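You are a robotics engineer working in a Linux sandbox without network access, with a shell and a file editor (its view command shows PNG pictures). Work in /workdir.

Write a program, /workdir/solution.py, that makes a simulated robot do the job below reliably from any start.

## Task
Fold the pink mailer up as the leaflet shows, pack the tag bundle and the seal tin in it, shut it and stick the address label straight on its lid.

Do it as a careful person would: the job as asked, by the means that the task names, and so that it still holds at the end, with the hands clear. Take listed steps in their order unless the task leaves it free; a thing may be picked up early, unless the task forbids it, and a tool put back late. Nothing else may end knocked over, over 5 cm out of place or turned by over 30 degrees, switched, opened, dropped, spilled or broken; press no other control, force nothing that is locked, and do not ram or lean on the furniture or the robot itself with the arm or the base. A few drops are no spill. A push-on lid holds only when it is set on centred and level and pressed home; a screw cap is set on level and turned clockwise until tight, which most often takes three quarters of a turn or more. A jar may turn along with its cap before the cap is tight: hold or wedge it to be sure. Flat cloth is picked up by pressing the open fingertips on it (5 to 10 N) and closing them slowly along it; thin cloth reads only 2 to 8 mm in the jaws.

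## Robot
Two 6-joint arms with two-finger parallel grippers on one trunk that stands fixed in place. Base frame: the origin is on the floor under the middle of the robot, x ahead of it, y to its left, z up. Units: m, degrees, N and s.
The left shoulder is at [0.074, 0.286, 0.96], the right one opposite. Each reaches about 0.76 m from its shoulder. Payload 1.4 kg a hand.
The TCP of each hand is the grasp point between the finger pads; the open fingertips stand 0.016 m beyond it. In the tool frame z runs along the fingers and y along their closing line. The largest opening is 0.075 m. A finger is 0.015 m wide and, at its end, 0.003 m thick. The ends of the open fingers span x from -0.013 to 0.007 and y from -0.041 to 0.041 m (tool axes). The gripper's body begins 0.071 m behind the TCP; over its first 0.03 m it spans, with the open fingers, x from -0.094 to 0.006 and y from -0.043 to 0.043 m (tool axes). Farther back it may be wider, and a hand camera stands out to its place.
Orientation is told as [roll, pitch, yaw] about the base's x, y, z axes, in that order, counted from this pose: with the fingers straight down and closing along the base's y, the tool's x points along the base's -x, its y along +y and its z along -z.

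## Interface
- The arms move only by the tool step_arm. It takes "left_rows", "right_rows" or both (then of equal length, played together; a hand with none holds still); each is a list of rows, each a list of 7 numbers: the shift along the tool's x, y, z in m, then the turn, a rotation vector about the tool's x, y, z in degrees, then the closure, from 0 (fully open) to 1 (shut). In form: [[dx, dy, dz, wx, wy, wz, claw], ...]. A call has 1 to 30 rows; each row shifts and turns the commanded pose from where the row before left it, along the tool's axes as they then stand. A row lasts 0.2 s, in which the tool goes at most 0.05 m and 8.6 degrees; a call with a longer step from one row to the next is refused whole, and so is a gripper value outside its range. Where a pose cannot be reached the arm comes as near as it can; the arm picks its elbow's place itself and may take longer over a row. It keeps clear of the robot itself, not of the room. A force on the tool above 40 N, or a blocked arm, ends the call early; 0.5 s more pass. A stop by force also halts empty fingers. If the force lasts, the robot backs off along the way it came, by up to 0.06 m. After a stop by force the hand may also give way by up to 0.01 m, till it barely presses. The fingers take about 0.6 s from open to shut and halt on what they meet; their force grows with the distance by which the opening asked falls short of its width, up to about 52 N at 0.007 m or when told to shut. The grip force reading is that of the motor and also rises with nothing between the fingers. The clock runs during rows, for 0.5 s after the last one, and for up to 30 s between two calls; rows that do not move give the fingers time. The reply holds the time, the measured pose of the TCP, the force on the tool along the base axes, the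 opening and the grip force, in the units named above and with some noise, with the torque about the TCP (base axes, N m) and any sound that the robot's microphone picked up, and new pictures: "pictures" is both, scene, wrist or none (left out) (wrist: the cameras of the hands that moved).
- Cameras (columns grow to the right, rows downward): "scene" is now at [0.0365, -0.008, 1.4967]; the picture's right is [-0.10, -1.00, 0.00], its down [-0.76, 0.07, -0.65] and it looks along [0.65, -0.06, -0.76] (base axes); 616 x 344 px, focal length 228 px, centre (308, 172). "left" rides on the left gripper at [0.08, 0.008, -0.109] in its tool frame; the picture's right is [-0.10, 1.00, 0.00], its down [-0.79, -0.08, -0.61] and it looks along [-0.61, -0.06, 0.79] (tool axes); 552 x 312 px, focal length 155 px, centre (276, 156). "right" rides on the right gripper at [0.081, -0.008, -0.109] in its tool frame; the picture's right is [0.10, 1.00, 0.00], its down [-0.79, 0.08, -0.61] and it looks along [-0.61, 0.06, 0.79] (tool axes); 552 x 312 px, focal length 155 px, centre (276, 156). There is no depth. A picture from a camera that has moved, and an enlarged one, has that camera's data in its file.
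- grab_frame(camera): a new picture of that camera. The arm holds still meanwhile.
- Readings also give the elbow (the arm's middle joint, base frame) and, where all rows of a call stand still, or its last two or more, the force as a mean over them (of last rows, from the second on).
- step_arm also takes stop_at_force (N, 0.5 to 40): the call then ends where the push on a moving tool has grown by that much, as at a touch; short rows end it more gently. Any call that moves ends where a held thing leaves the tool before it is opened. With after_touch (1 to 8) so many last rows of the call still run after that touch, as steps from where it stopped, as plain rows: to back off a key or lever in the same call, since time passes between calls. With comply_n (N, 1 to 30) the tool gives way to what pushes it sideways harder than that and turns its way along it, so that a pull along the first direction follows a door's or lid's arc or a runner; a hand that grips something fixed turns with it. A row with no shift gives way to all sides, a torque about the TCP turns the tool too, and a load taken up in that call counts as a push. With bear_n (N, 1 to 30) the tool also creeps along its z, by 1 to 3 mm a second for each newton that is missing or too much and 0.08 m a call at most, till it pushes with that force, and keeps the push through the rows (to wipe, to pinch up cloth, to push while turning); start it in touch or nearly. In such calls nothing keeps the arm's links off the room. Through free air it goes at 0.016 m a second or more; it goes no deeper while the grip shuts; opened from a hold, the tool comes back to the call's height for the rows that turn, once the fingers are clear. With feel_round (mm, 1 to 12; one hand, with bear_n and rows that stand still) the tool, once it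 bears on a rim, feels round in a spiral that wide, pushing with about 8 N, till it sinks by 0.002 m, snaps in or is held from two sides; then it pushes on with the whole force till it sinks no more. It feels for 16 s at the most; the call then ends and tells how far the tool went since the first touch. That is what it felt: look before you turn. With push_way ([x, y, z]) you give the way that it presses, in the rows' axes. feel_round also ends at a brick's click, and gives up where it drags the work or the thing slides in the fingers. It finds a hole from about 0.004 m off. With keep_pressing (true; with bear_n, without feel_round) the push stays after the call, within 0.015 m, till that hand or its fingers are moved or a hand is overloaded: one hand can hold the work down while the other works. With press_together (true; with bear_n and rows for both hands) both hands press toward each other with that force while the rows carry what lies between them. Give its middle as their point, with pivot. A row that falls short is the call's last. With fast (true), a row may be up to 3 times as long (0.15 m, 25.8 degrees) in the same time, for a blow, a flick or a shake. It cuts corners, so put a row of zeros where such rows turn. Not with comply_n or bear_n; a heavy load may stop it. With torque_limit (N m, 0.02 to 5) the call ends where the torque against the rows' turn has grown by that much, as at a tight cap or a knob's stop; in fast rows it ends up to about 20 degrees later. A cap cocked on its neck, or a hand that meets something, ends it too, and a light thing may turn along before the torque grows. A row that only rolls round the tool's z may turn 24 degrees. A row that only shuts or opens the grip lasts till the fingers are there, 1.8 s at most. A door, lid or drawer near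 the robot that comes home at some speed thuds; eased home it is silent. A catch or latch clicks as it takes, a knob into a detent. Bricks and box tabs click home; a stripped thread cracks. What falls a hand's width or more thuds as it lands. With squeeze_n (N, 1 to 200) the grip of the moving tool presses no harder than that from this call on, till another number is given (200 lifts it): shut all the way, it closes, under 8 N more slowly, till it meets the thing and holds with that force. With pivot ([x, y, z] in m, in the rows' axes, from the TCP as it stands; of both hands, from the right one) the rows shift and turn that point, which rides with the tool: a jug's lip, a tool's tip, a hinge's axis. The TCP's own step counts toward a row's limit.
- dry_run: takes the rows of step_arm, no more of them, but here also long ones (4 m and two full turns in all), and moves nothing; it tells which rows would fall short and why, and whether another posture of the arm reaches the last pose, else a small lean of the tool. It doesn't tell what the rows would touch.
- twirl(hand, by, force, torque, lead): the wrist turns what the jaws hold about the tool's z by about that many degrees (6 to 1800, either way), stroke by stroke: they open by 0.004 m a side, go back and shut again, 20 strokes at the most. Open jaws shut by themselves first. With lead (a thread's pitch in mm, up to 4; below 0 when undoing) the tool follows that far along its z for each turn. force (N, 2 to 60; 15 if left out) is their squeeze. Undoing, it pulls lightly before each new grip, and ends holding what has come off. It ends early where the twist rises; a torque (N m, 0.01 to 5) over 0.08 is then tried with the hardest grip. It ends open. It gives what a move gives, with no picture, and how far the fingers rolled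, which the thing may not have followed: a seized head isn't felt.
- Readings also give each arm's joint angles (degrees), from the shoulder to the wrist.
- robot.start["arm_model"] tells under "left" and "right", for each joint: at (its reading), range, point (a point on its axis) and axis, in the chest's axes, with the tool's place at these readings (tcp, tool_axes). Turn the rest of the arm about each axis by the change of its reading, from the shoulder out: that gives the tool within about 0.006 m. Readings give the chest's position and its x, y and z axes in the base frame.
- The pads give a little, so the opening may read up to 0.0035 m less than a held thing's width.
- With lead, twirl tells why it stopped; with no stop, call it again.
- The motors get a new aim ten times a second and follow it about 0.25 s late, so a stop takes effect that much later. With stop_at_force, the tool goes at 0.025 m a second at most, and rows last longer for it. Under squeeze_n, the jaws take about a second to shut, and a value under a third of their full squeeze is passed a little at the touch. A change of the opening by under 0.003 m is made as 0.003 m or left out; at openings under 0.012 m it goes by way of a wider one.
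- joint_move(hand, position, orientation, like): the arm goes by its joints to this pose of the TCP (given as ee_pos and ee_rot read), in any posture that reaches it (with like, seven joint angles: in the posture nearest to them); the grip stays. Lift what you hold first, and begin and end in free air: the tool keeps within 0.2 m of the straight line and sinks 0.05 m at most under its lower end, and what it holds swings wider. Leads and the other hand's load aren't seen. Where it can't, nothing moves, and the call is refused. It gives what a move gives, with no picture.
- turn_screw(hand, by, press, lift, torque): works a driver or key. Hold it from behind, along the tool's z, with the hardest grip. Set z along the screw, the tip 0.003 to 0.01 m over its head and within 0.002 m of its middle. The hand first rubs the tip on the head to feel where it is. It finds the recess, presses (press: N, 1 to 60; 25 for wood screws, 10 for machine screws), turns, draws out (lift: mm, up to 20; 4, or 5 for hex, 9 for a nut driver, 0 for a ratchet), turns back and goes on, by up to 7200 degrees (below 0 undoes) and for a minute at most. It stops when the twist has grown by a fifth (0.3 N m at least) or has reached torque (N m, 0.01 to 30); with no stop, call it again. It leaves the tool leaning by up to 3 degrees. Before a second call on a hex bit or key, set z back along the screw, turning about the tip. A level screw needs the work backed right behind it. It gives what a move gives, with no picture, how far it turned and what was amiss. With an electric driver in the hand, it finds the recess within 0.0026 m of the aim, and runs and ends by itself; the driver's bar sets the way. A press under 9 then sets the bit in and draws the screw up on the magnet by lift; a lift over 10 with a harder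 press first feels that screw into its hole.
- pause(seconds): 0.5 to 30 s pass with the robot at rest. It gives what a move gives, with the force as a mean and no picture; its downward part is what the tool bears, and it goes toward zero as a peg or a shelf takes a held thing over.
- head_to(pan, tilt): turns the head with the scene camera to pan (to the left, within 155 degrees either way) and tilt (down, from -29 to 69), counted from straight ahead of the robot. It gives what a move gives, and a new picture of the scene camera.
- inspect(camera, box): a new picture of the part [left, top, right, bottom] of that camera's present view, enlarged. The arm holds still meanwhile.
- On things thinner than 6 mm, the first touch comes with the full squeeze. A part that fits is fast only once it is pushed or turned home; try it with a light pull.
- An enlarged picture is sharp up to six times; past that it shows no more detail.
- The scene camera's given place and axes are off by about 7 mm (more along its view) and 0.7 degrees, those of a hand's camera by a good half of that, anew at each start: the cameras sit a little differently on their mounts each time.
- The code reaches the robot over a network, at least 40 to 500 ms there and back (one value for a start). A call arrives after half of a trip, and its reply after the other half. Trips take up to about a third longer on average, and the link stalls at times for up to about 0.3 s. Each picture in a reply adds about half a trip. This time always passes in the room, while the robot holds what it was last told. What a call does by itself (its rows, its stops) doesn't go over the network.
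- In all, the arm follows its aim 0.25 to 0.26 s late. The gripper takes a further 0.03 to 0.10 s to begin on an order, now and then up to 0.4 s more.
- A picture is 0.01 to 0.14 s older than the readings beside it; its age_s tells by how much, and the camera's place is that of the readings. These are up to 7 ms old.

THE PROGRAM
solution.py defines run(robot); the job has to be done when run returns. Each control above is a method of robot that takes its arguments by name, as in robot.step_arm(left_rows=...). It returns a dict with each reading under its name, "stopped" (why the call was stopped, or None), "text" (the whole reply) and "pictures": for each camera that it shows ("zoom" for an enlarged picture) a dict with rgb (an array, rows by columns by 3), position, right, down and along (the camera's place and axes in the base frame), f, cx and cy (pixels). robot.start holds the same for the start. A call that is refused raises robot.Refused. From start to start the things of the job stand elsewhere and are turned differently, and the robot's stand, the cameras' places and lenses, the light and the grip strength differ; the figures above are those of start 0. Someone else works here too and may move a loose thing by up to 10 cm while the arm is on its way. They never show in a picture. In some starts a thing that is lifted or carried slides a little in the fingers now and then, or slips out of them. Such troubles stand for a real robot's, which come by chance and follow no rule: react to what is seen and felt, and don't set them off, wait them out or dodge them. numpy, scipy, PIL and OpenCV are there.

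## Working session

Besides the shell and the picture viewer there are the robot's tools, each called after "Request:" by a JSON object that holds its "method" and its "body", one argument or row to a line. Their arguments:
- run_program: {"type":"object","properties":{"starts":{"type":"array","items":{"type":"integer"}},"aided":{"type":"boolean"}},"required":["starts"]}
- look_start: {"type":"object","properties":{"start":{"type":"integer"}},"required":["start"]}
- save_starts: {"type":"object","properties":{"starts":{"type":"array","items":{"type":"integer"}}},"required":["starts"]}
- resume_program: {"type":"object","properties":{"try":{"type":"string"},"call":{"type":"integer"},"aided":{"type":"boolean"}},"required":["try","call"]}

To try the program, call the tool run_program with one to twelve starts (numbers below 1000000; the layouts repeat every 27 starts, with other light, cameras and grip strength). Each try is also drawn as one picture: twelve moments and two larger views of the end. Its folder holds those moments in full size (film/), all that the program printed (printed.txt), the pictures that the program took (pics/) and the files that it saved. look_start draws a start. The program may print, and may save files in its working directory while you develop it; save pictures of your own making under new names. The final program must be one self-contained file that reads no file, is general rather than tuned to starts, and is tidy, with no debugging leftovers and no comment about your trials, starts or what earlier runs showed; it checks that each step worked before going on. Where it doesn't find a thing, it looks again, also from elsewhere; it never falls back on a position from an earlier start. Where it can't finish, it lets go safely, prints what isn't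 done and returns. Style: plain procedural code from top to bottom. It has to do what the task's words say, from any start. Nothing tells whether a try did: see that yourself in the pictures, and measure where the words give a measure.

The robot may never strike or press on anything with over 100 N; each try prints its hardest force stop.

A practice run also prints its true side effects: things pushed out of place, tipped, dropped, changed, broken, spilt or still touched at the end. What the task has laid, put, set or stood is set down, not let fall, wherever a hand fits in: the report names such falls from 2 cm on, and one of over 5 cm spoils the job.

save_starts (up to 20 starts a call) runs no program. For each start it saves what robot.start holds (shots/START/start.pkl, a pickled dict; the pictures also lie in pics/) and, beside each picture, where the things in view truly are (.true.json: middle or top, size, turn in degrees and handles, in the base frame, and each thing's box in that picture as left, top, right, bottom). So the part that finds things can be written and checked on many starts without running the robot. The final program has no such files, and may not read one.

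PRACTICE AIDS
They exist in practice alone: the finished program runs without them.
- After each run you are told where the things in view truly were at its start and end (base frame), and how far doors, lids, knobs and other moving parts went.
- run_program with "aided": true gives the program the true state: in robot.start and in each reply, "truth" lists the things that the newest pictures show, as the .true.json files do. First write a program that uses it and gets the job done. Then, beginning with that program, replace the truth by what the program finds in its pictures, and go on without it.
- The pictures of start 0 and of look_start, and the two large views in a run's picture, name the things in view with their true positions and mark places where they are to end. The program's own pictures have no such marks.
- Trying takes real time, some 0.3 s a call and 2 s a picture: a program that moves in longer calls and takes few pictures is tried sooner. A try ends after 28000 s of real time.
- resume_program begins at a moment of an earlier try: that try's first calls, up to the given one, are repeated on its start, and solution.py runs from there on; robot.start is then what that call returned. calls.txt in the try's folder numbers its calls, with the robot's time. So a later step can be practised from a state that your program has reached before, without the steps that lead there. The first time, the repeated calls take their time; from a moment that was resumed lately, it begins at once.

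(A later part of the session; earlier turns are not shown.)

```bash
cd /workdir; cat src/h_acts.py
```

```text
#= Looking, and trying until it is done
def look(*moved,others=(),tilt=0.01):
    """Fit the mailer to a new picture. The creases named may have any angle."""
    guess=S['box']; others=[*others,*S.pop('maybe',())]; cam=snapshot(*middle_of(guess,S['head'])); box,quality=estimate([guess,*others],cam,moved,tilt)
    log_if(quality['share']<0.65,'poor look %.2f'%quality['share'],true_text(box))
    if quality['share']<0.65 and all(map(is_parked,HANDS)):
        near=box if quality['share']>0.5 else find_mailer(guess,snapshot()); cam=snapshot(*middle_of(near,S['head']))
        others+=[level(box)]+([] if S['locked'] else [tipped(level(guess),angle,back=angle) for angle in (15,30,45,60)])
        box,quality=max([(box,quality),estimate([near,*others],cam,moved,3)],key=lambda option:likeness(option[0],cam))
    S['box']=box if tilt>1 or tilt_of(box)>8 else level(box); S['seen']=quality['share']>0.5
    log_look(cam,[guess,*others],moved,tilt,quality)
def check_mailer():
    """Look past the arms, whether the mailer still lies where it did."""
    before=S['box']; look()
    if S['seen'] and not lies_near(before,0.015,7): raise RuntimeError('the mailer has moved')
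    S['box']=before
def is_parked(hand): return np.linalg.norm(S[hand]['goal'][0]-parked(hand)[0])<0.001
def put_back(hand):
    """Set what the hand carries down where it was taken."""
    stance=S[hand]['load']; S[hand]['load']=None; tip,R=S[hand]['goal']
    go(hand,(np.maximum(tip,(stance[0]+0.08)*Z-[1,1,0]),R,1)); travel(hand,lifted_by(stance,0.08,1),0.05); go(hand,lifted_by(stance,0.001,1),step=0.01,hold=1); go(hand,stance,hold=3)
def succeeds(what,action,*arguments):
    try: action(*arguments); return True
    except RuntimeError as snag: print('While trying to %s, %s.'%(what,snag)); log('SNAG',what,':',snag); return False
def open_up(hand):
    arm=S[hand]; go(hand,(None,None,None))
    if arm['load']: put_back(hand)
    if arm['grip'] or opening(hand)>0.003: go(hand,(None,None,0.3 if arm['grip'] else closure(opening(hand)+0.018)),hold=3,squeeze_n=200)
def withdraw(hand,outward):
    """Draw the hand back and up, with this share of a step out to its own side, and park it."""
    tip,R=S[hand]['goal']; ends=[tip+0.06*unit(lift*Z+(outward+more)*SIDE[hand]*Y-R[:,2]) for more in (0,0.3) for lift in (0,0.7,2)]
    poses=[tip_pose(hand,np.clip(joints(hand,end,R),LOW+3,HIGH-3)) for end in ends]; S[hand]['grip']=None
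    go(hand,(*cheapest([(trouble(hand,*pose,1,around(hand),0.04)+k/5,pose) for k,pose in enumerate(poses)])[1],None),squeeze_n=200); park(hand)
def let_go():
    """Take both hands off whatever they touch, and park them."""
    for outward in (0,0.7,2,4):
        for hand in sorted(HANDS,key=lambda hand:S[hand]['grip'] is not None):
            if not is_parked(hand): succeeds('let go',open_up,hand); succeeds('draw back',withdraw,hand,outward)
def attempt(what,action,*arguments,moved=()):
    """Act, step back and look."""
    log('==',what)
    if not (succeeds(what,action,*arguments) and succeeds('step back',park)): let_go()
    look(*moved)
def insist(what,done,action,*arguments,moved=(),tries=4):
    for _ in range(tries):
        if done(): return
        attempt(what,action,*arguments,moved=moved)
    if not done(): raise RuntimeError('could not '+what)
def bent(name,least): return lambda:S['seen'] and S['box'][name]>least
def set_flap(name,least,wish,action,moved):
    """Fold a flap in to the least angle, and try twice more for the wished one."""
    insist('fold the '+name,bent(name,least),at_home,action,name,moved=moved)
    for _ in range(2):
        if S['box'][name]<wish: attempt('fold the %s farther'%name,at_home,action,name,moved=moved)
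#= Holding the mailer
def fingertips(claw):
    half=CORNERS/[1,2,1]; apart=Y*(0.0015+0.0375*(1-claw))
    return np.r_[half+apart,half-apart]
def best_stance(hand,tips,axes,claw,things,extra=0):
    fine=reachable(hand,tips,axes)>2; tips,axes,extra=tips[fine],axes[fine],np.broadcast_to(extra,fine.shape)[fine]
    if not fine.any(): return np.inf,None
    cost=trouble(hand,tips,axes,claw,thinned(things),0.022)+shortfall(reachable(hand,tips-0.04*axes[:,:,2],axes),6)+extra+1+axes[:,2,2]; k=cost.argmin()
    return cost[k],(tips[k],axes[k],claw)
def plan_press(hand,points,things,tilts=(0,18,32,45)):
    """The shut fingertips set on one of these points."""
    axes=leanings(tilts,8); lowest=(CORNERS@axes[:,2].T).min(0)[:,None]*Z
    return cheapest([best_stance(hand,point-lowest,axes,1,things,rank/5) for rank,point in enumerate(points)])
def plan_hold(hand,spots,things):
    """The fingertips set on the flat card; wide apart if there is room, so that it cannot turn."""
    box=S['box']; axes=np.array([turn(Z,a)@turn(Y,lean)@DOWN for a in range(0,360,15) for lean in range(-45,46,15)])
    lowest=(fingertips(0.1)@axes[:,2].T).min(0)[:,None]*Z; span=np.abs(axes[:,:,1]@box['R'])*35; points=[spot(box,'base',x,y,0.75) for x,y in spots]
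    cost,shut=plan_press(hand,points,things)
    return cheapest([(cost+15,shut)]+[best_stance(hand,points[k]-lowest,axes,0.1,things,k/5+99*((abs(y)+span[:,1]>44)|(abs(x)+span[:,0]>195))) for k,(x,y) in enumerate(spots)])
def hover(hand,stance,height=0.008):
    above=(stance[0]+height*Z,*stance[1:3]); travel(hand,drawn_back(above,0.035)); go(hand,above); settle(hand,2)
def hold(hand,stance,force=15,height=0.008):
    hover(hand,stance,height); go(hand,[(*stance,-Z*force*k/3) for k in range(4)],step=0.008)
    log_lag(hand,'hold')
def plan_prop(hand,xs,angle,things):
    """Open jaws with one fingertip on the base and the other against the back wall."""
    box=dict(S['box'],back=angle); normal=frames(box)['back'][0][:,2]; line=STANCES[:,:,1]@box['R']; line*=np.sign(line[:,2:]); options=[]
    fine=(line[:,2]>0.34)&(line[:,2]<0.6)&(line[:,1]>0.6); axes,line=STANCES[fine],line[fine]@box['R'].T; backward=box['R'][:,1]
    for rank,x in enumerate(xs):
        tips=spot(box,'base',x,0,0.75)-(fingertips(0)@axes[:,2].T).min(0)[:,None]*Z
        tips+=((spot(box,'back',0,56,0.75)-tips)@normal-(normal@axes@fingertips(0).T).min(1))[:,None]*backward/(backward@normal)
        beyond=np.abs((tips+0.039*line-box['p'])@box['R'][:,0])>0.072
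        room=np.minimum(gap(hand,tips,axes,0,card(box,branch('lid'))),gap(hand,tips-line*0.0375*0.45,axes,0.45,card(S['box'],branch('back')))+0.004)
        options.append(best_stance(hand,tips,axes,0,things,rank/5+99*beyond+shortfall(room,0.012)))
    return cheapest(options)
def narrowed(stance,claw):
    """A stance of open jaws, closed so that the lower finger stays where it is."""
    tip,R=stance[:2]
    return tip-R[:,1]*np.sign(R[2,1])*0.0375*claw,R,claw
def gripping(box,grip,claw=1):
    """The stance of a grip, which is a panel's name and the jaws' place and axes on that panel."""
    R,p=frames(box)[grip[0]]
    return p+R@grip[1],R@grip[2],claw
def grip_at(box,name,stance):
    R,p=frames(box)[name]
    return name,(stance[0]-p)@R,R.T@stance[1]
def wall_grip(x,lean,roll): return 'front',np.array([x/1000,-0.088,0]),turn(X,90)@turn(Y,lean)@turn(Z,roll)@DOWN
def entry_of(box,grip,**angles):
    """Open jaws before and astride a panel, set as if its crease had this angle."""
    stance=gripping(box,grip)[0],gripping(dict(box,**angles),grip)[1],0.45
    return [drawn_back(stance,0.05),stance]
def wall_entry(grip): return entry_of(S['box'],grip,front=max(S['box']['front'],70))
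def plan_grip(hand,xs,states,things,leans=(15,25,35,45)):
    """A grip on the front wall that can follow the mailer through these states."""
    near=np.r_[raised(card(S['box'],all_but('front'))),S['room']]; things=thinned(things); options=[]
    for rank,x in enumerate(xs):
        for lean,roll in [(lean,roll) for lean in leans for roll in (0,180)]:
            grip=wall_grip(x,-SIDE[hand]*lean,roll); cost=3*worst(hand,wall_entry(grip),near,0.018)+worst(hand,[gripping(state,grip) for state in states],things,0.022)
            options.append((cost+rank/5+abs(lean)/60,grip))
    return cheapest(options)
def plan_side_grip(hand,states,things):
    """A grip on this hand's locked side wall that can follow the mailer through these states."""
    near=np.r_[raised(card(S['box'],all_but(*side_parts(hand)))),S['room']]; things=thinned(things); options=[]
    for y,lean,roll in [(y,lean,roll) for y in (0,-15) for lean in (10,20,30,40) for roll in (90,-90)]:
        grip='base',np.array([-83.4*SIDE[hand],y,32])/1000,turn(X,lean)@turn(Z,roll)@DOWN
        options.append((3*worst(hand,wall_entry(grip),near,0.018)+worst(hand,[gripping(state,grip) for state in states],things,0.022)+lean/60-y/30,grip))
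    return cheapest(options)
def check_grip(hand):
    if opening(hand)<0.0004: raise RuntimeError('the %s jaws are empty'%hand)
def take(hand,grip,entry):
    travel(hand,entry[0]); go(hand,entry[1]); settle(hand)
    S[hand]['grip']=grip; go(hand,(None,None,1),hold=2); log('grip',hand,grip[0],grip[1],'opening',opening(hand))
    check_grip(hand)
def grip_wall(hand,grip): take(hand,grip,wall_entry(grip))
def carry(hand,states,force=0,hold=1):
    """Take the gripped mailer through these states, bearing down with force."""
    go(hand,[(*gripping(state,S[hand]['grip']),-force*Z) for state in states],step=0.012,swing=4,hold=hold); S['box']=dict(states[-1]); check_grip(hand)
def release(hand):
    go(hand,(None,None,1)); go(hand,(None,None,0.3),hold=2); S[hand]['grip']=None; back_off(hand,0.055)
#= Bending a crease with a fingertip
def springs_back_to(angle): return max(0,0.6*(angle-12))
def crease_moment(name,rest,angle):
    """About the moment in N m that bends a crease from rest to this angle."""
    return np.ptp(PANELS[name]['outline']@PANELS[name]['axis'])*np.clip((angle-rest)/(12+rest/1.5),0,1)
def standoff(point,axes,normal,balls):
    """How far from a panel the fingertip is when it touches, and how much sooner the wedge does."""
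    faces=WEDGE[:,:3]@np.swapaxes(axes,-1,-2); rate=(faces@normal+1e-9)[...,None]; crossing=(WEDGE[:,3:]-faces@(balls[:,:3]-point).T)/rate
    leave=np.where(rate>0,crossing,np.inf).min(-2); hit=leave>np.where(rate<0,crossing,-np.inf).max(-2); own=(normal@axes@CORNERS.T).max(-1)
    return own+CARD/2,np.maximum(0,np.where(hit,leave,0).max(-1)-own)
def off_panel(tip,normal): return np.maximum(tip-0.012*normal,[-1,-1,DESK+0.008])
def smoothest(hand,stations):
    """One stance from each station, so that the sum of costs and joint travel is least."""
    angles=[joints(hand,tips,axes)*[1,1,1,1,1,0.7] for tips,axes,*_ in stations]; total=stations[0][2]; links_back=[]
    for before,after,station in zip(angles,angles[1:],stations[1:]):
        step=total+cdist(after,before,'sqeuclidean')/30**2; links_back.append(step.argmin(1)); total=step.min(1)+station[2]
    picks=[total.argmin()]
    for link in links_back[::-1]: picks.insert(0,link[picks[0]])
    return total.min(),picks
def plan_push(hand,crease,spots,states,moments,leave_at,side=1,things=NOTHING):
    """A fingertip's way that pushes one of the spots, which may wander in y, through these states."""
    still=[n for n in NAMES if np.allclose(card(states[0],[n]),card(states[-1],[n]))]; moving=[card(state,all_but(*still)) for state in states]
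    things=thinned(np.r_[raised(card(states[0],still)),S['room'],things]); options=[]
    for rank,(name,x,ys) in enumerate(spots):
        stations=[]
        for k,(state,own) in enumerate(zip(states,moving)):
            y=ys(state) if callable(ys) else ys; lever=np.linalg.norm(np.cross([x/1000,y/1000,0]-PANELS[crease]['hinge'],PANELS[crease]['axis']))
            point,normal=spot(state,name,x,y),side*frames(state)[name][0][:,2]; axes=STANCES[reachable(hand,point,STANCES)>1]
            if not len(axes): break
            near,sooner=standoff(point,axes,normal,own); tips=point-normal*(near+sooner)[:,None]
            cost=trouble(hand,tips,axes,1,things)+shortfall(gap(hand,tips,axes,1,own,False),0.02)+(sooner/0.007)**2+shortfall(tips[:,2]-DESK,0.006)+1-axes[:,:,2]@unit([0.3,-0.4*SIDE[hand],-1])
            if k in (0,leave_at): cost+=trouble(hand,off_panel(tips,normal)-0.045*axes[:,:,2],axes,1,np.r_[things,own],0.012)
            stations.append((tips,axes,cost,normal,lever))
        else:
            cost,picks=smoothest(hand,stations); options.append((cost/len(states)+rank/8,[(s[0][i],s[1][i],*s[3:]) for s,i in zip(stations,picks)]))
    cost,line=cheapest(options)
    if line is None: raise RuntimeError('the %s hand cannot reach the %s'%(hand,spots[0][0]))
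    way=[(tip,R,1,normal*moment/lever) for (tip,R,normal,lever),moment in zip(line,moments)]
    def away(tip,R,normal,_): return [drawn_back((off_panel(tip,normal),R,1),far) for far in (0,0.045)]
    easing=[(*way[k][:3],way[k][3]*max(0,k-leave_at-1)/(len(way)-leave_at)/2) for k in range(len(way)-2,leave_at-1,-1)]
    return cost,dict(enter=away(*line[0])[::-1],way=way,leave=easing+away(*line[leave_at]),swept=raised(np.concatenate(moving)))
def bending(box,name,angle):
    """The mailer while one crease is pushed to an angle; the lid gives way when it passes the push on."""
    give=np.interp(angle,[60,100,150],[15,4,-8]) if 'wing' in name else 6*(name=='back')
    return dict(box,lid=box['lid']+give*ramp(angle-box[name],0,20),**{name:angle}) if give else dict(box,**{name:angle})
def plan_fold(hand,box,name,spots,top,things=NOTHING):
    angles=np.linspace(box[name],top,max(3,int((top-box[name])/18)+2)); leave_at=max(0,np.sum(angles<springs_back_to(top)-5)-1)
    return plan_push(hand,name,spots,[bending(box,name,a) for a in angles],[crease_moment(name,box[name],a) for a in angles],leave_at,1,things)
def taken_by(hand,plan): return np.r_[sweep(hand,plan['way']+plan['leave']),plan['swept'],S['room']]
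def enter(hand,plan):
    travel(hand,plan['enter'][0]); go(hand,plan['enter'][1]); settle(hand)
def lean_in(hand,most=4):
    """Push harder, by at most so many newtons, while the fingertip stays behind its aim."""
    push=S[hand]['push']; give=np.radians(np.sum((unit(push)@jacobian(hand,S[hand]['q']))**2/STIFFNESS)); more=0
    for _ in range(3):
        behind=lag(hand)@unit(push)
        if behind<0.002 or more>=most: break
        more=min(most,more+behind/give); go(hand,(None,None,None,push+more*unit(push)),hold=1)
def bend(hand,plan,most=4):
    go(hand,plan['way'],step=0.012,hold=1); lean_in(hand,most); wait(5); log_lag(hand,'bend'); log_peek(); go(hand,plan['leave'],step=0.015)
def follow(hand,way,most):
    """Go through the stances two at a time, pushing toward where the fingertip should be."""
    more=np.zeros(3)
    for k in range(0,len(way),2):
        go(hand,[(*stance[:3],stance[3]+more) for stance in way[k:k+2]],step=0.01); J=jacobian(hand,S[hand]['q'])
        more=more+0.7*np.linalg.solve(np.radians(J/STIFFNESS@J.T)+0.002*np.eye(3),lag(hand)); more*=min(1,most/np.linalg.norm(more))
```

```bash
cd /workdir; cat src/j_pack.py src/k_shut.py src/l_label.py src/m_run.py
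```

```text
#= Packing
# Each of the goods: width, length, the height of what is seen of it, and its x in the mailer.
GOODS={'tag bundle':(0.042,0.076,0.009,-35),'seal tin':(0.05,0.05,0.017,26)}
# How far in front of the label the goods are laid out on the board.
ROW={'tag bundle':0.09,'seal tin':0.167}
def is_inside(point): return (np.abs((point-S['box']['p'])@S['box']['R'])[:2]<[0.075,0.05]).all()
def ground(point):
    """The height of the board, the mailer's base or the desk at a place."""
    return BOARD_TOP if on_board(point) else DESK+CARD*is_inside(point)
def sight(name,cam,centre,half):
    """Find one of the goods in a picture, from which the label is blacked out."""
    rgb=np.array(cam['rgb']); corners=placed(S['label'],block((-33,33),(-45,45),[0])); looks='packed '+name if is_inside(centre) and 'tag' in name else name
    if ((corners-cam['p'])@cam['R'][:,2]).min()>0.03: cv2.fillConvexPoly(rgb,cv2.convexHull(project(cam,corners).astype('i4')),0)
    for reach in (half,0.02):
        thing=locate(looks,dict(cam,rgb=rgb),np.r_[centre[:2],ground(centre)+GOODS[name][2]],reach); centre=thing['p']
    log_sight(name,cam,thing)
    return dict(thing,p=np.r_[centre[:2],ground(centre)])
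def note_label(cam,half):
    label=locate('label',cam,S['label']['p'],half); log_sight('address label',cam,label)
    if label['score']>1: place_feeder(label)
    return label['score']>1
def note_goods(name,cam):
    """Look for a thing where it was last seen, then in its place on the board, then around both."""
    places=[S['goods'][name]['p']] if name in S['goods'] else []
    for half,centre in [(half,centre) for half in (0.03,0.13) for centre in places+[placed(S['label'],-ROW[name]*Y)]]:
        thing=sight(name,cam,centre,half)
        if thing['score']>0.6: S['goods'][name]=thing; return True
    return False
def overlook(wanted):
    """Look down on the board from the right hand, until the wanted thing has been seen."""
    note_label(snapshot(S['label']['p'],0.16),0.11); board=placed(S['label'],np.array([0,-0.06,-0.05]))
    for stance in viewpoints('right',board,3,14):
        travel('right',stance,0.04); cam=seen_by('right'); seen={'label':note_label(cam,0.03)}
        for name in GOODS:
            if name in S['packed']: continue
            seen[name]=note_goods(name,cam)
        if seen['label'] and seen[wanted]: return True
def seek(name):
    if overlook(name): return
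    park(); thing=S['goods'][name]=sight(name,snapshot(),np.array([0.48,-0.1,DESK]),0.3)
    if thing['score']<0.6: raise RuntimeError('cannot find the '+name)
def goods_balls(name,thing):
    outline=np.pad(LOOKS[name][1][0][2],((0,0),(0,1)))
    return thinned(thick(placed(thing,np.linspace(outline,np.roll(outline,1,0),7).reshape(-1,3))+0.012*Z,0.003))
def besides(name): return np.concatenate([goods_balls(*good) for good in S['goods'].items() if good[0]!=name]+[raised(card(S['box'])),S['room']])
def graspings(hand,name,thing,claw,shift):
    """Stances that take a thing by its width, this far along its length, and what they cost."""
    oblong=LOOKS[name][0]>1; yaws=[a+b for a in (0,180) for b in range(-16,17,8)] if oblong else range(0,360,15)
    choices=np.array([(yaw,slope,lean) for yaw in yaws for slope in (-10,-5,0,5,10) for lean in np.arange(-52.5,53,7.5)])
    axes=thing['R']@Rotation.from_euler('ZXY',choices,degrees=True).as_matrix()@DOWN; along=thing['R'][:,0]*np.sign(np.cos(np.radians(choices[:,:1])))
    tips=thing['p']+shift*along+0.003*axes[:,:,2]*[1,1,0]+(0.0015-(fingertips(claw)@axes[:,2].T).min(0))[:,None]*Z
    cost=(choices[:,1]/6)**2+(choices[:,2]/60)**2+oblong*(wrapped(choices[:,0],180)/15)**2+shortfall(-axes[:,2]@unit([-0.5,0,0.87]),0.7)/3
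    fine=reachable(hand,tips,axes)>1; tips,axes,cost=tips[fine],axes[fine],cost[fine]; things=thinned(besides(name)); things=things[np.linalg.norm(things[:,:3]-thing['p'],axis=1)<0.35]
    if fine.any(): cost+=np.max([trouble(hand,tips+up*Z,axes,claw,things,0.013) for up in (0,0.03,0.08)],0)
    return tips,axes,cost
def berth(name):
    """How the thing is to lie in the mailer: at its usual x, or else where there is room."""
    width,_,_,usual=GOODS[name]; taken=np.concatenate([NOTHING]+[goods_balls(other,S['goods'][other]) for other in S['packed']])
    places=[spot(S['box'],'base',x,0,0.75) for x in [side*(usual+more) for more in range(0,23,3) for side in (1,-1)]]
    return dict(p=max(places,key=lambda place:min(cdist([place[:2]],taken[:,:2]).min(initial=1),width/2+0.009)),R=S['box']['R']@turn(Z,90))
def holds(name):
    """The hands, each with the places along a thing's length at which it may take it."""
    return [(hand,shift) for hand in HANDS for shift in ((-0.016,0,0.016) if LOOKS[name][0]>1 else (0,))]
def awkwardness(name,thing): return min(graspings(hand,name,thing,closure(GOODS[name][0]+0.016),shift)[2].min(initial=99) for hand,shift in holds(name))
def plan_transfer(name,goals):
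    """The hand and the stances that take a thing to one of these goals, nearly level."""
    width,length,*_=GOODS[name]; claw=closure(width+0.016); options=[]
    for hand,shift in holds(name):
        picks=graspings(hand,name,S['goods'][name],claw,shift)
        for goal in goals if len(picks[2]) else ():
            ends=graspings(hand,name,goal,closure(width+0.007),shift); slant=cdist(picks[1][:,2],ends[1][:,2]); cost=2*picks[2][:,None]+ends[2]+(slant*length/0.01)**2+abs(shift)*60
            if not cost.size: continue
            i,j=np.unravel_index(cost.argmin(),cost.shape); placing=ends[0][j]+slant[i,j]*(length/2+abs(shift))*Z,ends[1][j],1
            options.append((cost[i,j],(transfer,hand,(picks[0][i],picks[1][i],claw),placing,goal)))
    return cheapest(options)
def open_places(name):
    """A few roomy places on the desk, near the right arm, where a thing can be gripped afresh."""
    points=grid((0.45,-0.2),0.21,0.03,DESK).reshape(-1,3); things=besides(name); room=np.minimum(cdist(points[:,:2],things[:,:2]).min(1),space(planar(points))+0.05)
    cost=shortfall(room,0.14)+shortfall(inside_edge(points),0.13)+10*np.abs(np.abs(planar(points-shoulder('right')))-0.47); chosen=[]
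    for point in points[np.argsort(cost)[:30]]:
        if all(np.linalg.norm(point-other)>0.08 for other in chosen): chosen.append(point)
    return [dict(p=point,R=turn(Z,np.degrees(np.angle(planar(point-shoulder('right'))))+yaw)) for point in chosen[:3] for yaw in (0,-50,50)[:3 if LOOKS[name][0]>1 else 1]]
def plan_shove(name):
    """The hand and stances that push a thing by its side to where it is easier to take."""
    thing=S['goods'][name]; things=thinned(besides(name)); low=things[things[:,2]<BOARD_TOP+0.03]; own=goods_balls(name,thing); lowest=(CORNERS@STANCES[:,2].T).min(0)[:,None]*Z; options=[]
    for heading_to in [thing['R']@turn(Z,angle)[:,0] for angle in range(0,360,90 if LOOKS[name][0]>1 else 45)]:
        touch=thing['p']+((own[:,:3]-thing['p'])@heading_to).min()*heading_to+0.005*Z
        for length in (0.03,0.06,0.13):
            goal=dict(thing,p=thing['p']+length*heading_to); goal['p'][2]=ground(goal['p']); path=[touch+far*heading_to for far in np.linspace(-0.018,length-0.004,7)]
            path=[point+(ground(point-0.012*heading_to)-thing['p'][2])*Z*(k>2) for k,point in enumerate(path)]; swept=np.concatenate([own[:,:2]+far*heading_to[:2] for far in (length/2,length)])
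            if cdist(swept,low[:,:2]).min()<0.015 or inside_edge(goal['p'])<0.07: continue
            cost,stance=cheapest([shove_cost(hand,path,lowest,things,own) for hand in HANDS])
            if cost<16: options.append((cost+2*awkwardness(name,goal)+30*length+4,(shove,*stance,goal)))
    return cheapest(options)
def shove_cost(hand,path,lowest,things,own):
    tips=np.array(path)[:,None]-lowest; fine=(reachable(hand,tips,STANCES)>0).all(0); tips,axes=tips[:,fine],STANCES[fine]
    if not fine.any(): return np.inf,None
    cost=np.max([trouble(hand,row,axes,1,things,0.016) for row in (tips[0]+0.04*Z,*tips[::3])],0)+3*shortfall(gap(hand,tips[0],axes,1,own+[0,0,0.005,0]),0.009)+1+axes[:,2,2]; k=cost.argmin()
    return cost[k],(hand,[(tip,axes[k],1) for tip in tips[:,k]])
def plan_step(name):
    """The next thing to do: pack the thing, set it down where it can be gripped afresh, or push it."""
    cost,plan=plan_transfer(name,[berth(name)]); log('direct %.1f'%cost)
    if cost>22: more,relay=plan_transfer(name,open_places(name)); cost,plan=cheapest([(cost,plan),(more+6,relay)]); log('relay %.1f'%more)
    if cost>30:
        more,push=plan_shove(name); log('shove %.1f now %.1f'%(more,2*awkwardness(name,S['goods'][name])))
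        if more<2*awkwardness(name,S['goods'][name]): return push
    return affordable((cost,plan),'pack the '+name,70)
def hover_over(hand,name,stance):
    """Bring the hand over a thing; how far that lies from where it was taken to be, if near."""
    park(OTHER[hand]); travel(hand,lifted_by(stance,0.055)); settle(hand,2); cam=seen_by(hand)
    before=S['goods'][name]; thing=sight(name,cam,before['p'],0.12); off=thing['p']-before['p']
    if thing['score']<0.5: raise RuntimeError('lost sight of the '+name)
    S['goods'][name]=thing
    if np.linalg.norm(off)<0.015 and abs(wrapped(heading(thing['R'])-heading(before['R']),180))<10: return off
def shove(name,hand,way,goal):
    off=hover_over(hand,name,way[0])
    if off is None: return
    way=[(tip+off*[1,1,0],R,claw) for tip,R,claw in way]; go(hand,lifted_by(way[0],0.02)); settle(hand); go(hand,way[0],step=0.008); go(hand,way[1:],step=0.008,hold=2); log_lag(hand,'shove'); log_peek()
    tip,R,_=way[-1]; go(hand,[(tip-0.008*unit(tip-way[0][0])+height*Z,R,1) for height in (0.003,0.06)]); S['goods'][name]=goal; seek(name)
def check_load(hand,name):
    log('load',name,opening(hand))
    if opening(hand)<0.004: S[hand]['load']=None
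    if not -0.012<opening(hand)-GOODS[name][0]<0.008: raise RuntimeError('the %s is not in the jaws'%name)
def transfer(name,hand,picking,placing,goal):
    tip,R,claw=picking; off=hover_over(hand,name,picking); ajar=closure(GOODS[name][0]+0.007)
    if off is None: return
    picking=(tip+R[:,1]*(off@R[:,1])*[1,1,0],R,claw); go(hand,lifted_by(picking,0.025)); settle(hand); go(hand,picking,step=0.008,hold=1); log_lag(hand,'pick')
    S[hand]['load']=picking; go(hand,(None,None,1),hold=8,squeeze_n=25); check_load(hand,name); log_peek()
    go(hand,lifted_by(picking,0.08,1),step=0.015); check_load(hand,name); check_mailer()
    travel(hand,lifted_by(placing,0.09),0.05); go(hand,lifted_by(placing,0.07)); settle(hand,2); check_load(hand,name)
    go(hand,[placing,(*placing,-2*Z)],step=0.01,hold=1); log_lag(hand,'place'); log_peek()
    if lag(hand)[2]<-0.019: raise RuntimeError('the %s met something'%name)
    go(hand,(None,None,ajar),hold=3); S[hand]['load']=None; S['goods'][name]=goal
    go(hand,lifted_by(placing,0.08,ajar),step=0.015,squeeze_n=200)
    return is_inside(goal['p'])
def pack(name):
    for other in list(S['packed']): is_packed(other)
    seek(name)
    for _ in range(8):
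        action,*plan=plan_step(name)
        if action(name,*plan): return
    raise RuntimeError('the %s could not be lined up'%name)
def is_packed(name):
    box=S['box']; thing=sight(name,snapshot(box['p'],0.12),box['p'],0.06)
    if thing['score']>0.55 and is_inside(thing['p']): S['goods'][name]=thing; S['packed'].add(name)
    return name in S['packed']
def pack_up():
    for name in GOODS: step(name[:3],insist,'pack the '+name,lambda:is_packed(name),at_home,pack,name)
#= Shutting the lid
def set_wing(hand): set_flap(hand+' wing',80,88,fold_flap,[hand+' wing','lid'])
def turn_round(): bring_to(station(0.39,0.13,176),0.02,8)
def across(box,lean):
    """Tool axes that close across the lid's creases, leaning toward the front by this angle."""
    return box['R']@turn(X,lean)@turn(Z,180)@DOWN
def on_edge(box,lid,tuck,depth,lean,side):
    """The flank of a finger against the tuck flap's free edge, depth mm from the fingertip."""
    R=across(box,lean)
    return spot(dict(box,lid=lid,tuck=tuck),'tuck',0,277.3)+R@[2,side*(3+0.3*depth),depth]/1000,R,1
def on_tuck(box,lid,tuck,lean,force):
    """The fingertips pushing on the tuck flap's outer face."""
    state=dict(box,lid=lid,tuck=tuck); R=across(box,lean); normal=frames(state)['tuck'][0][:,2]
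    return spot(state,'tuck',0,258)-normal*((normal@R@CORNERS.T).max()+CARD/2),R,1,force*normal
def lowering(box):
    """The left hand's way that takes the lid half way down, by the tuck flap's edge."""
    stations=((-30,12),(-15,12),(0,15),(10,25),(20,32),(40,40),(55,35))
    return [on_edge(box,lid,box['tuck'],depth,45,-1) for lid,depth in stations if lid>min(box['lid'],50)-24]
def blame_wings():
    S['wings in doubt']=True; S['maybe']=[dict(S['box'],lid=angle) for angle in (0,20)]; S['box'].update({hand+' wing':80 for hand in HANDS})
    raise RuntimeError('a wing kept the lid up')
def crease_lid():
    """Take the lid down, hold it there, and bend the tuck flap over the front wall."""
    for hand in HANDS if S.pop('wings in doubt',False) else (): set_wing(hand)
    turn_round(); box=S['box']; way=lowering(box); hover('left',way[0],0.02); go('left',way,step=0.008,hold=2); log_lag('left','lid')
    if lag('left')[2]<-0.012: blame_wings()
    S['box']=dict(box,lid=55); look('lid',others=[box]); box=S['box']; S['maybe']=[dict(box)]
    if box['lid']<40: raise RuntimeError('the finger missed the lid')
    pressing=spot(box,'base',0,12,60),across(box,-25),1; hold('right',pressing,12,0.06); log_peek()
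    if lag('right')[2]<-0.005: blame_wings()
    box.update(lid=92,tuck=0); go('left',[lifted_by(on_tuck(box,92,0,30,0),0.015)]); settle('left')
    go('left',[on_tuck(box,92,tuck,30,4) for tuck in (5,25,45,65,88)],step=0.008,hold=2); lean_in('left'); wait(5); log_peek()
    go('left',[on_tuck(box,92,tuck,30,0) for tuck in (65,45,25)]); back_off('left',0.09); back_off('right',0.08); box.update(lid=55,tuck=31)
def stop_behind():
    """Set the right hand down behind the back wall, so that the mailer cannot slide or tip."""
    box=S['box']; R=across(box,-17); near,far=(spot(box,'base',0,y,1) for y in (55,70))
    hover('right',(far,R,1)); go('right',[(far,R,1),(near,R,1)]+[(near,R,1,-force*Z) for force in (3,6,10)],step=0.005)
def curling(box):
    stations=((60,50,-20),(58,75,-10),(54,95,3),(52,108,12)); first=on_edge(box,box['lid'],box['tuck'],15,np.interp(box['tuck'],[31,75],[-25,-10]),1)
    return [first]+[(*on_edge(box,lid,tuck,15,lean,1),box['R']@[0,3,-0.6]) for lid,tuck,lean in stations if tuck>box['tuck']+10]
def curl_tuck():
    """Push the tuck flap's edge toward the lid's hinge, until its crease is well set."""
    box=S['box']; way=curling(box); tip,R,_=way[0]; ahead=box['R'][:,1]
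    travel('left',(tip-0.018*ahead+0.01*Z,R,1)); go('left',(tip-0.006*ahead,R,1)); settle('left'); stop_behind()
    go('left',way[1:],step=0.008,hold=2); log_lag('left','curl'); log_peek(); wait(5)
    go('left',[on_edge(box,55,tuck,15,15,1) for tuck in (80,55,45)]); back_off('left'); back_off('right',0.08); box.update(lid=55,tuck=62)
def tuck_point(lid,tuck,along): return 56*direction(0)+[0,58.5]+109.6*direction(lid+90)+along*direction(lid+tuck+90)+direction(lid+tuck)
def astride(box,lid,lower,push,before=32):
    """Open jaws with one fingertip on the lid, so far before its end, and the other at this (y, z) in mm."""
    upper=[56,58.5]+(109.6-before)*direction(lid+90)+direction(lid); span=upper-lower
    return spot(box,'base',0,*(upper+lower)/2),across(box,np.degrees(np.arctan2(span[1],span[0]))),closure(np.linalg.norm(span)/1000),box['R']@[0,*push]
def tucking(box):
    """The jaws close on the lid's end to keep the tuck flap bent, take it down and press it home."""
    stations=((box['lid']-3,box['tuck'],36,18,(0,0)),(48,95,40,24,(1.5,0)),(47,114,40,35,(2.5,0)),(54,114,40,36,(2.5,-0.5)),(62,113,37,36,(2,-1)),(70,107,28,32,(1.5,-1)))
    way=[astride(box,lid,tuck_point(lid,tuck,along),push,before) for lid,tuck,along,before,push in stations]
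    return way+[astride(box,lid,np.array([-70,z]),(0,-force)) for lid,z,force in ((74,63,1),(82,48,2),(90,38,4),(90,38,10))]
def tuck_in():
    box=S['box']; way=tucking(box); travel('left',drawn_back(way[0],0.04)); go('left',way[0]); settle('left'); stop_behind()
    for stance in way[1:]: go('left',stance,step=0.006,hold=1); log_lag('left','tuck'); log_peek()
    back_off('left',0.07); back_off('right',0.08); S['maybe']=[dict(box)]; box.update(lid=90,tuck=89)
def shut_lid():
    if S['box']['tuck']<50: curl_tuck(); park(); look('lid','tuck')
    tuck_in()
def shut_up():
    for hand in HANDS: step('w'+hand,set_wing,hand)
    step('lid',insist,'crease the lid',lambda:bent('tuck',18)() and S['box']['lid']>40,crease_lid,moved=['lid','tuck'])
    step('curl',insist,'tuck the lid in',bent('lid',83),shut_lid,moved=['lid','tuck'])
#= The label
# Pinches of the label's free end: the side they come from, their lean in the label's plane, their roll.
PINCHES=np.array([(side,lean,roll) for side in (-90,-65,-40,-20,0,20,40,65,90) for lean in range(-30,31,10) for roll in (1,-1) if abs(side)==90 or not lean])
def pinch_poses(label,tilt):
    """Fingertips and tool axes of all pinches, with the fingers this far from straight down."""
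    side,lean,roll=PINCHES.T; places=np.c_[np.interp(side,[-90,-40,40,90],[-19,-13,13,19]),np.interp(abs(side),[0,40,90],[-32,-33,-36])-abs(lean)/7,0*side]/1000
    axes=Rotation.from_euler('ZXY',np.c_[side,0*side+tilt,lean],degrees=True).as_matrix()@DOWN
    return placed(label,places),label['R']@axes*np.c_[roll,roll,abs(roll)][:,None]
def pinch_costs(hand,tips,axes,claw,things):
    ends=(tips,tips-0.04*axes[:,:,2],tips+0.08*Z)
    return np.max([trouble(hand,end,axes,claw,things,0.006)+shortfall(gap(hand,end,axes,claw,things,False),0.02) for end in ends],0)
def takings(hand):
    """For each pinch, what it costs to take the label off the feeder, and the stance."""
    things=np.r_[S['fixed'],S['feeder'],thick(placed(S['label'],block(range(-48,49,6),[-24],[-4])),0.001)]; options=[]
    for tilt in (75,65,55,45):
        tips,axes=pinch_poses(S['label'],tilt); costs=pinch_costs(hand,tips,axes,0.55,things)+((75-tilt)/15)**2+abs(PINCHES[:,1])/15+abs(PINCHES[:,0])/90
        options.append([(cost,(tip,R,0.55)) for cost,tip,R in zip(costs,tips,axes)])
    return [cheapest(column) for column in zip(*options)]
def label_place(box,yaw=0): return dict(p=spot(box,'base',20,0,58),R=box['R']@turn(Z,yaw))
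def layings(hand,box):
    """For each pinch, what it costs to lay the label on the lid, the stance, and the label's place."""
    finger=FINGER[:12]; things=thinned(S['room']); options=[]
    for yaw,tilt in [(yaw,tilt) for yaw in (0,180) for tilt in (72,64,56,48)]:
        place=label_place(box,yaw); tips,axes=pinch_poses(place,tilt); height=0.001-(np.r_[finger,finger*[1,-1,1]]@axes[:,2].T).min(0); tips=tips+height[:,None]*Z
        costs=pinch_costs(hand,tips,axes,1,things)+((72-tilt)/12)**2+(height/0.005)**2
        options.append([(cost,((tip,R,1),place)) for cost,tip,R in zip(costs,tips,axes)])
    return [cheapest(column) for column in zip(*options)]
def plan_label(box,taken):
    return cheapest([(a[0]+b[0],(hand,k,a[1])) for hand in HANDS for k,(a,b) in enumerate(zip(taken[hand],layings(hand,box)))])
def present_lid(taken):
    """Push the shut mailer round, if the hand that can take the label cannot lay it where it stands."""
    box=S['box']; now=plan_label(box,taken)[0]; options=[]
    for x,swing in [(x,swing) for x in (0.39,0.44) for swing in range(-60,61,20)] if now>6 else ():
        state=station(x,0.11,heading(box['R'])+swing); options.append((plan_label(state,taken)[0]+abs(swing)/25+15*np.linalg.norm(state['p']-box['p']),state))
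    cost,state=cheapest(options); log('label here %.1f there %.1f'%(now,cost),state and (state['p'],heading(state['R'])))
    if cost+2<now:
        goal=planar(state['p']),planar(state['R'][:,0]),(0.02,0.02,0.12)
        insist('turn the lid toward the label',lambda:off_goal(goal)[0]<1.2 or plan_label(S['box'],taken)[0]<cost,nudge,goal,tries=8)
def take_label(hand,stance):
    """Pinch the label's free end and peel it off the feeder."""
    before=S['label']; front=drawn_back(stance,0.04); travel(hand,lifted_by(front,0.06)); settle(hand)
    seen=locate('label',seen_by(hand),before['p'],0.04); log_sight('address label',seen_by(hand),seen)
    if seen['score']<0.7 or np.linalg.norm(seen['p']-before['p'])>0.02: raise RuntimeError('the label was not where it had been seen')
    go(hand,[front,drawn_back(stance,0.025)]); settle(hand,2); go(hand,stance,step=0.005); log_lag(hand,'pinch'); go(hand,(None,None,1),hold=4); log('opening',opening(hand))
    log_picture(snapshot(before['p'],0.09),'pinch')
    if opening(hand)>0.0015: raise RuntimeError('the jaws caught the feeder')
    S[hand]['load']=stance; go(hand,[lifted_by(stance,height,1) for height in (0.03,0.1)],step=0.006)
def laying(stance,place):
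    """The way down on which the label's drooping far end, once it touches, stays where it belongs."""
    tip,R,_=stance; far=(placed(place,0.04*Y)-tip)*[1,1,0]; length=np.linalg.norm(far); droop=length*min(0.8,abs(R[2,2])+0.1)
    return [(tip+height*Z+far*(1-np.sqrt(1-(min(height,droop)/length)**2)),R,1) for height in (0.09,droop+0.015,*np.linspace(droop,0,5))]
def lay_label(hand,pinch):
    """Lay the label on the lid; the other hand pins it down while the fingers draw off its glue."""
    other=OTHER[hand]; travel(hand,parked(hand),0.08); look(); stance,place=affordable(layings(hand,S['box'])[pinch],'lay the label',40); way=laying(stance,place); tip,R,_=stance
    points=placed(place,block([0],(10,20,0),[0])); pinning=affordable(plan_press(other,points,np.r_[sweep(hand,[stance,drawn_back(stance,0.04)]),S['room']]),'pin the label down',40)
    travel(hand,way[0],0.08); go(hand,way[1]); settle(hand,2)
    if locate('label',snapshot(S['label']['p'],0.13),S['label']['p'],0.02)['score']>1: S[hand]['load']=None; raise RuntimeError('the label stayed on the feeder')
    log_label('held'); go(hand,way[2:],step=0.005,hold=1); log_lag(hand,'lay'); log_label('laid'); S[hand]['load']=None
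    hold(other,pinning,10,0.015); go(hand,(tip+0.002*Z,R,0.88),hold=3)
    go(hand,[(tip-back*R[:,2]+up*Z,R,0.88) for back,up in ((0.024,0.008),(0.035,0.06))],step=0.005); park(hand); go(other,[pinning,lifted_by(pinning,0.04)])
def stick_label():
    if not overlook('label'): raise RuntimeError('the label was not on the feeder')
    park(); taken={hand:takings(hand) for hand in HANDS}; present_lid(taken)
    hand,pinch,stance=affordable(plan_label(S['box'],taken),'take the label',40); log('pinch',hand,PINCHES[pinch],stance[1][:,2]); take_label(hand,stance); lay_label(hand,pinch)
def label_on_lid():
    place=label_place(S['box']); cam=snapshot(place['p'],0.12); label=locate('stuck label',cam,place['p'],0.04); log_sight('address label',cam,label)
    return label if label['score']>0.6 else None
def press_label():
    """Press the label on all over, from its middle outward."""
    label=label_on_lid(); points=sorted(placed(label,block((-20,0,20),(-33,-11,11,33),[0])),key=lambda point:np.linalg.norm(point-label['p']))
    hand,(tip,R,_)=affordable(cheapest([(cost,(hand,stance)) for hand in HANDS for cost,stance in [plan_press(hand,[label['p']],S['room'],(0,18))]]),'press the label on')
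    stances=[(point+tip-label['p'],R,1) for point in points]; hover(hand,stances[0],0.015)
    dabs=((0.01,0),(0.01,0),(0.004,0),(0,0),(0,2),(0,4),(0,7),(0,7),(0,7),(0,3),(0,0),(0.01,0))
    go(hand,[(*lifted_by(stance,height),-force*Z) for stance in stances for height,force in dabs],step=0.012); back_off(hand); park()
def label_up():
    step('label',insist,'stick the label on',label_on_lid,stick_label); step('press',press_label); look('lid'); label=label_on_lid()
    if not label or S['box']['lid']<83: raise RuntimeError('the mailer did not stay shut and labelled')
    askew=abs(wrapped(heading(label['R'])-heading(S['box']['R']),180)); log('askew',askew); log_label('end')
    if askew>6: print('The label is %.0f degrees askew.'%askew)
#= The job
def run(robot):
    stages=[('fold the mailer up',fold_up),('pack it',pack_up),('shut it',shut_up),('stick the label on',label_up)]; begin(robot)
    while stages:
        try: stages[0][1](); stages.pop(0)
        except Exception as snag:
            print('Giving up: %s. Not done: %s.'%(snag,', '.join(what for what,_ in stages))); let_go(); return
    print('The mailer is folded, packed, shut and labelled.')
```

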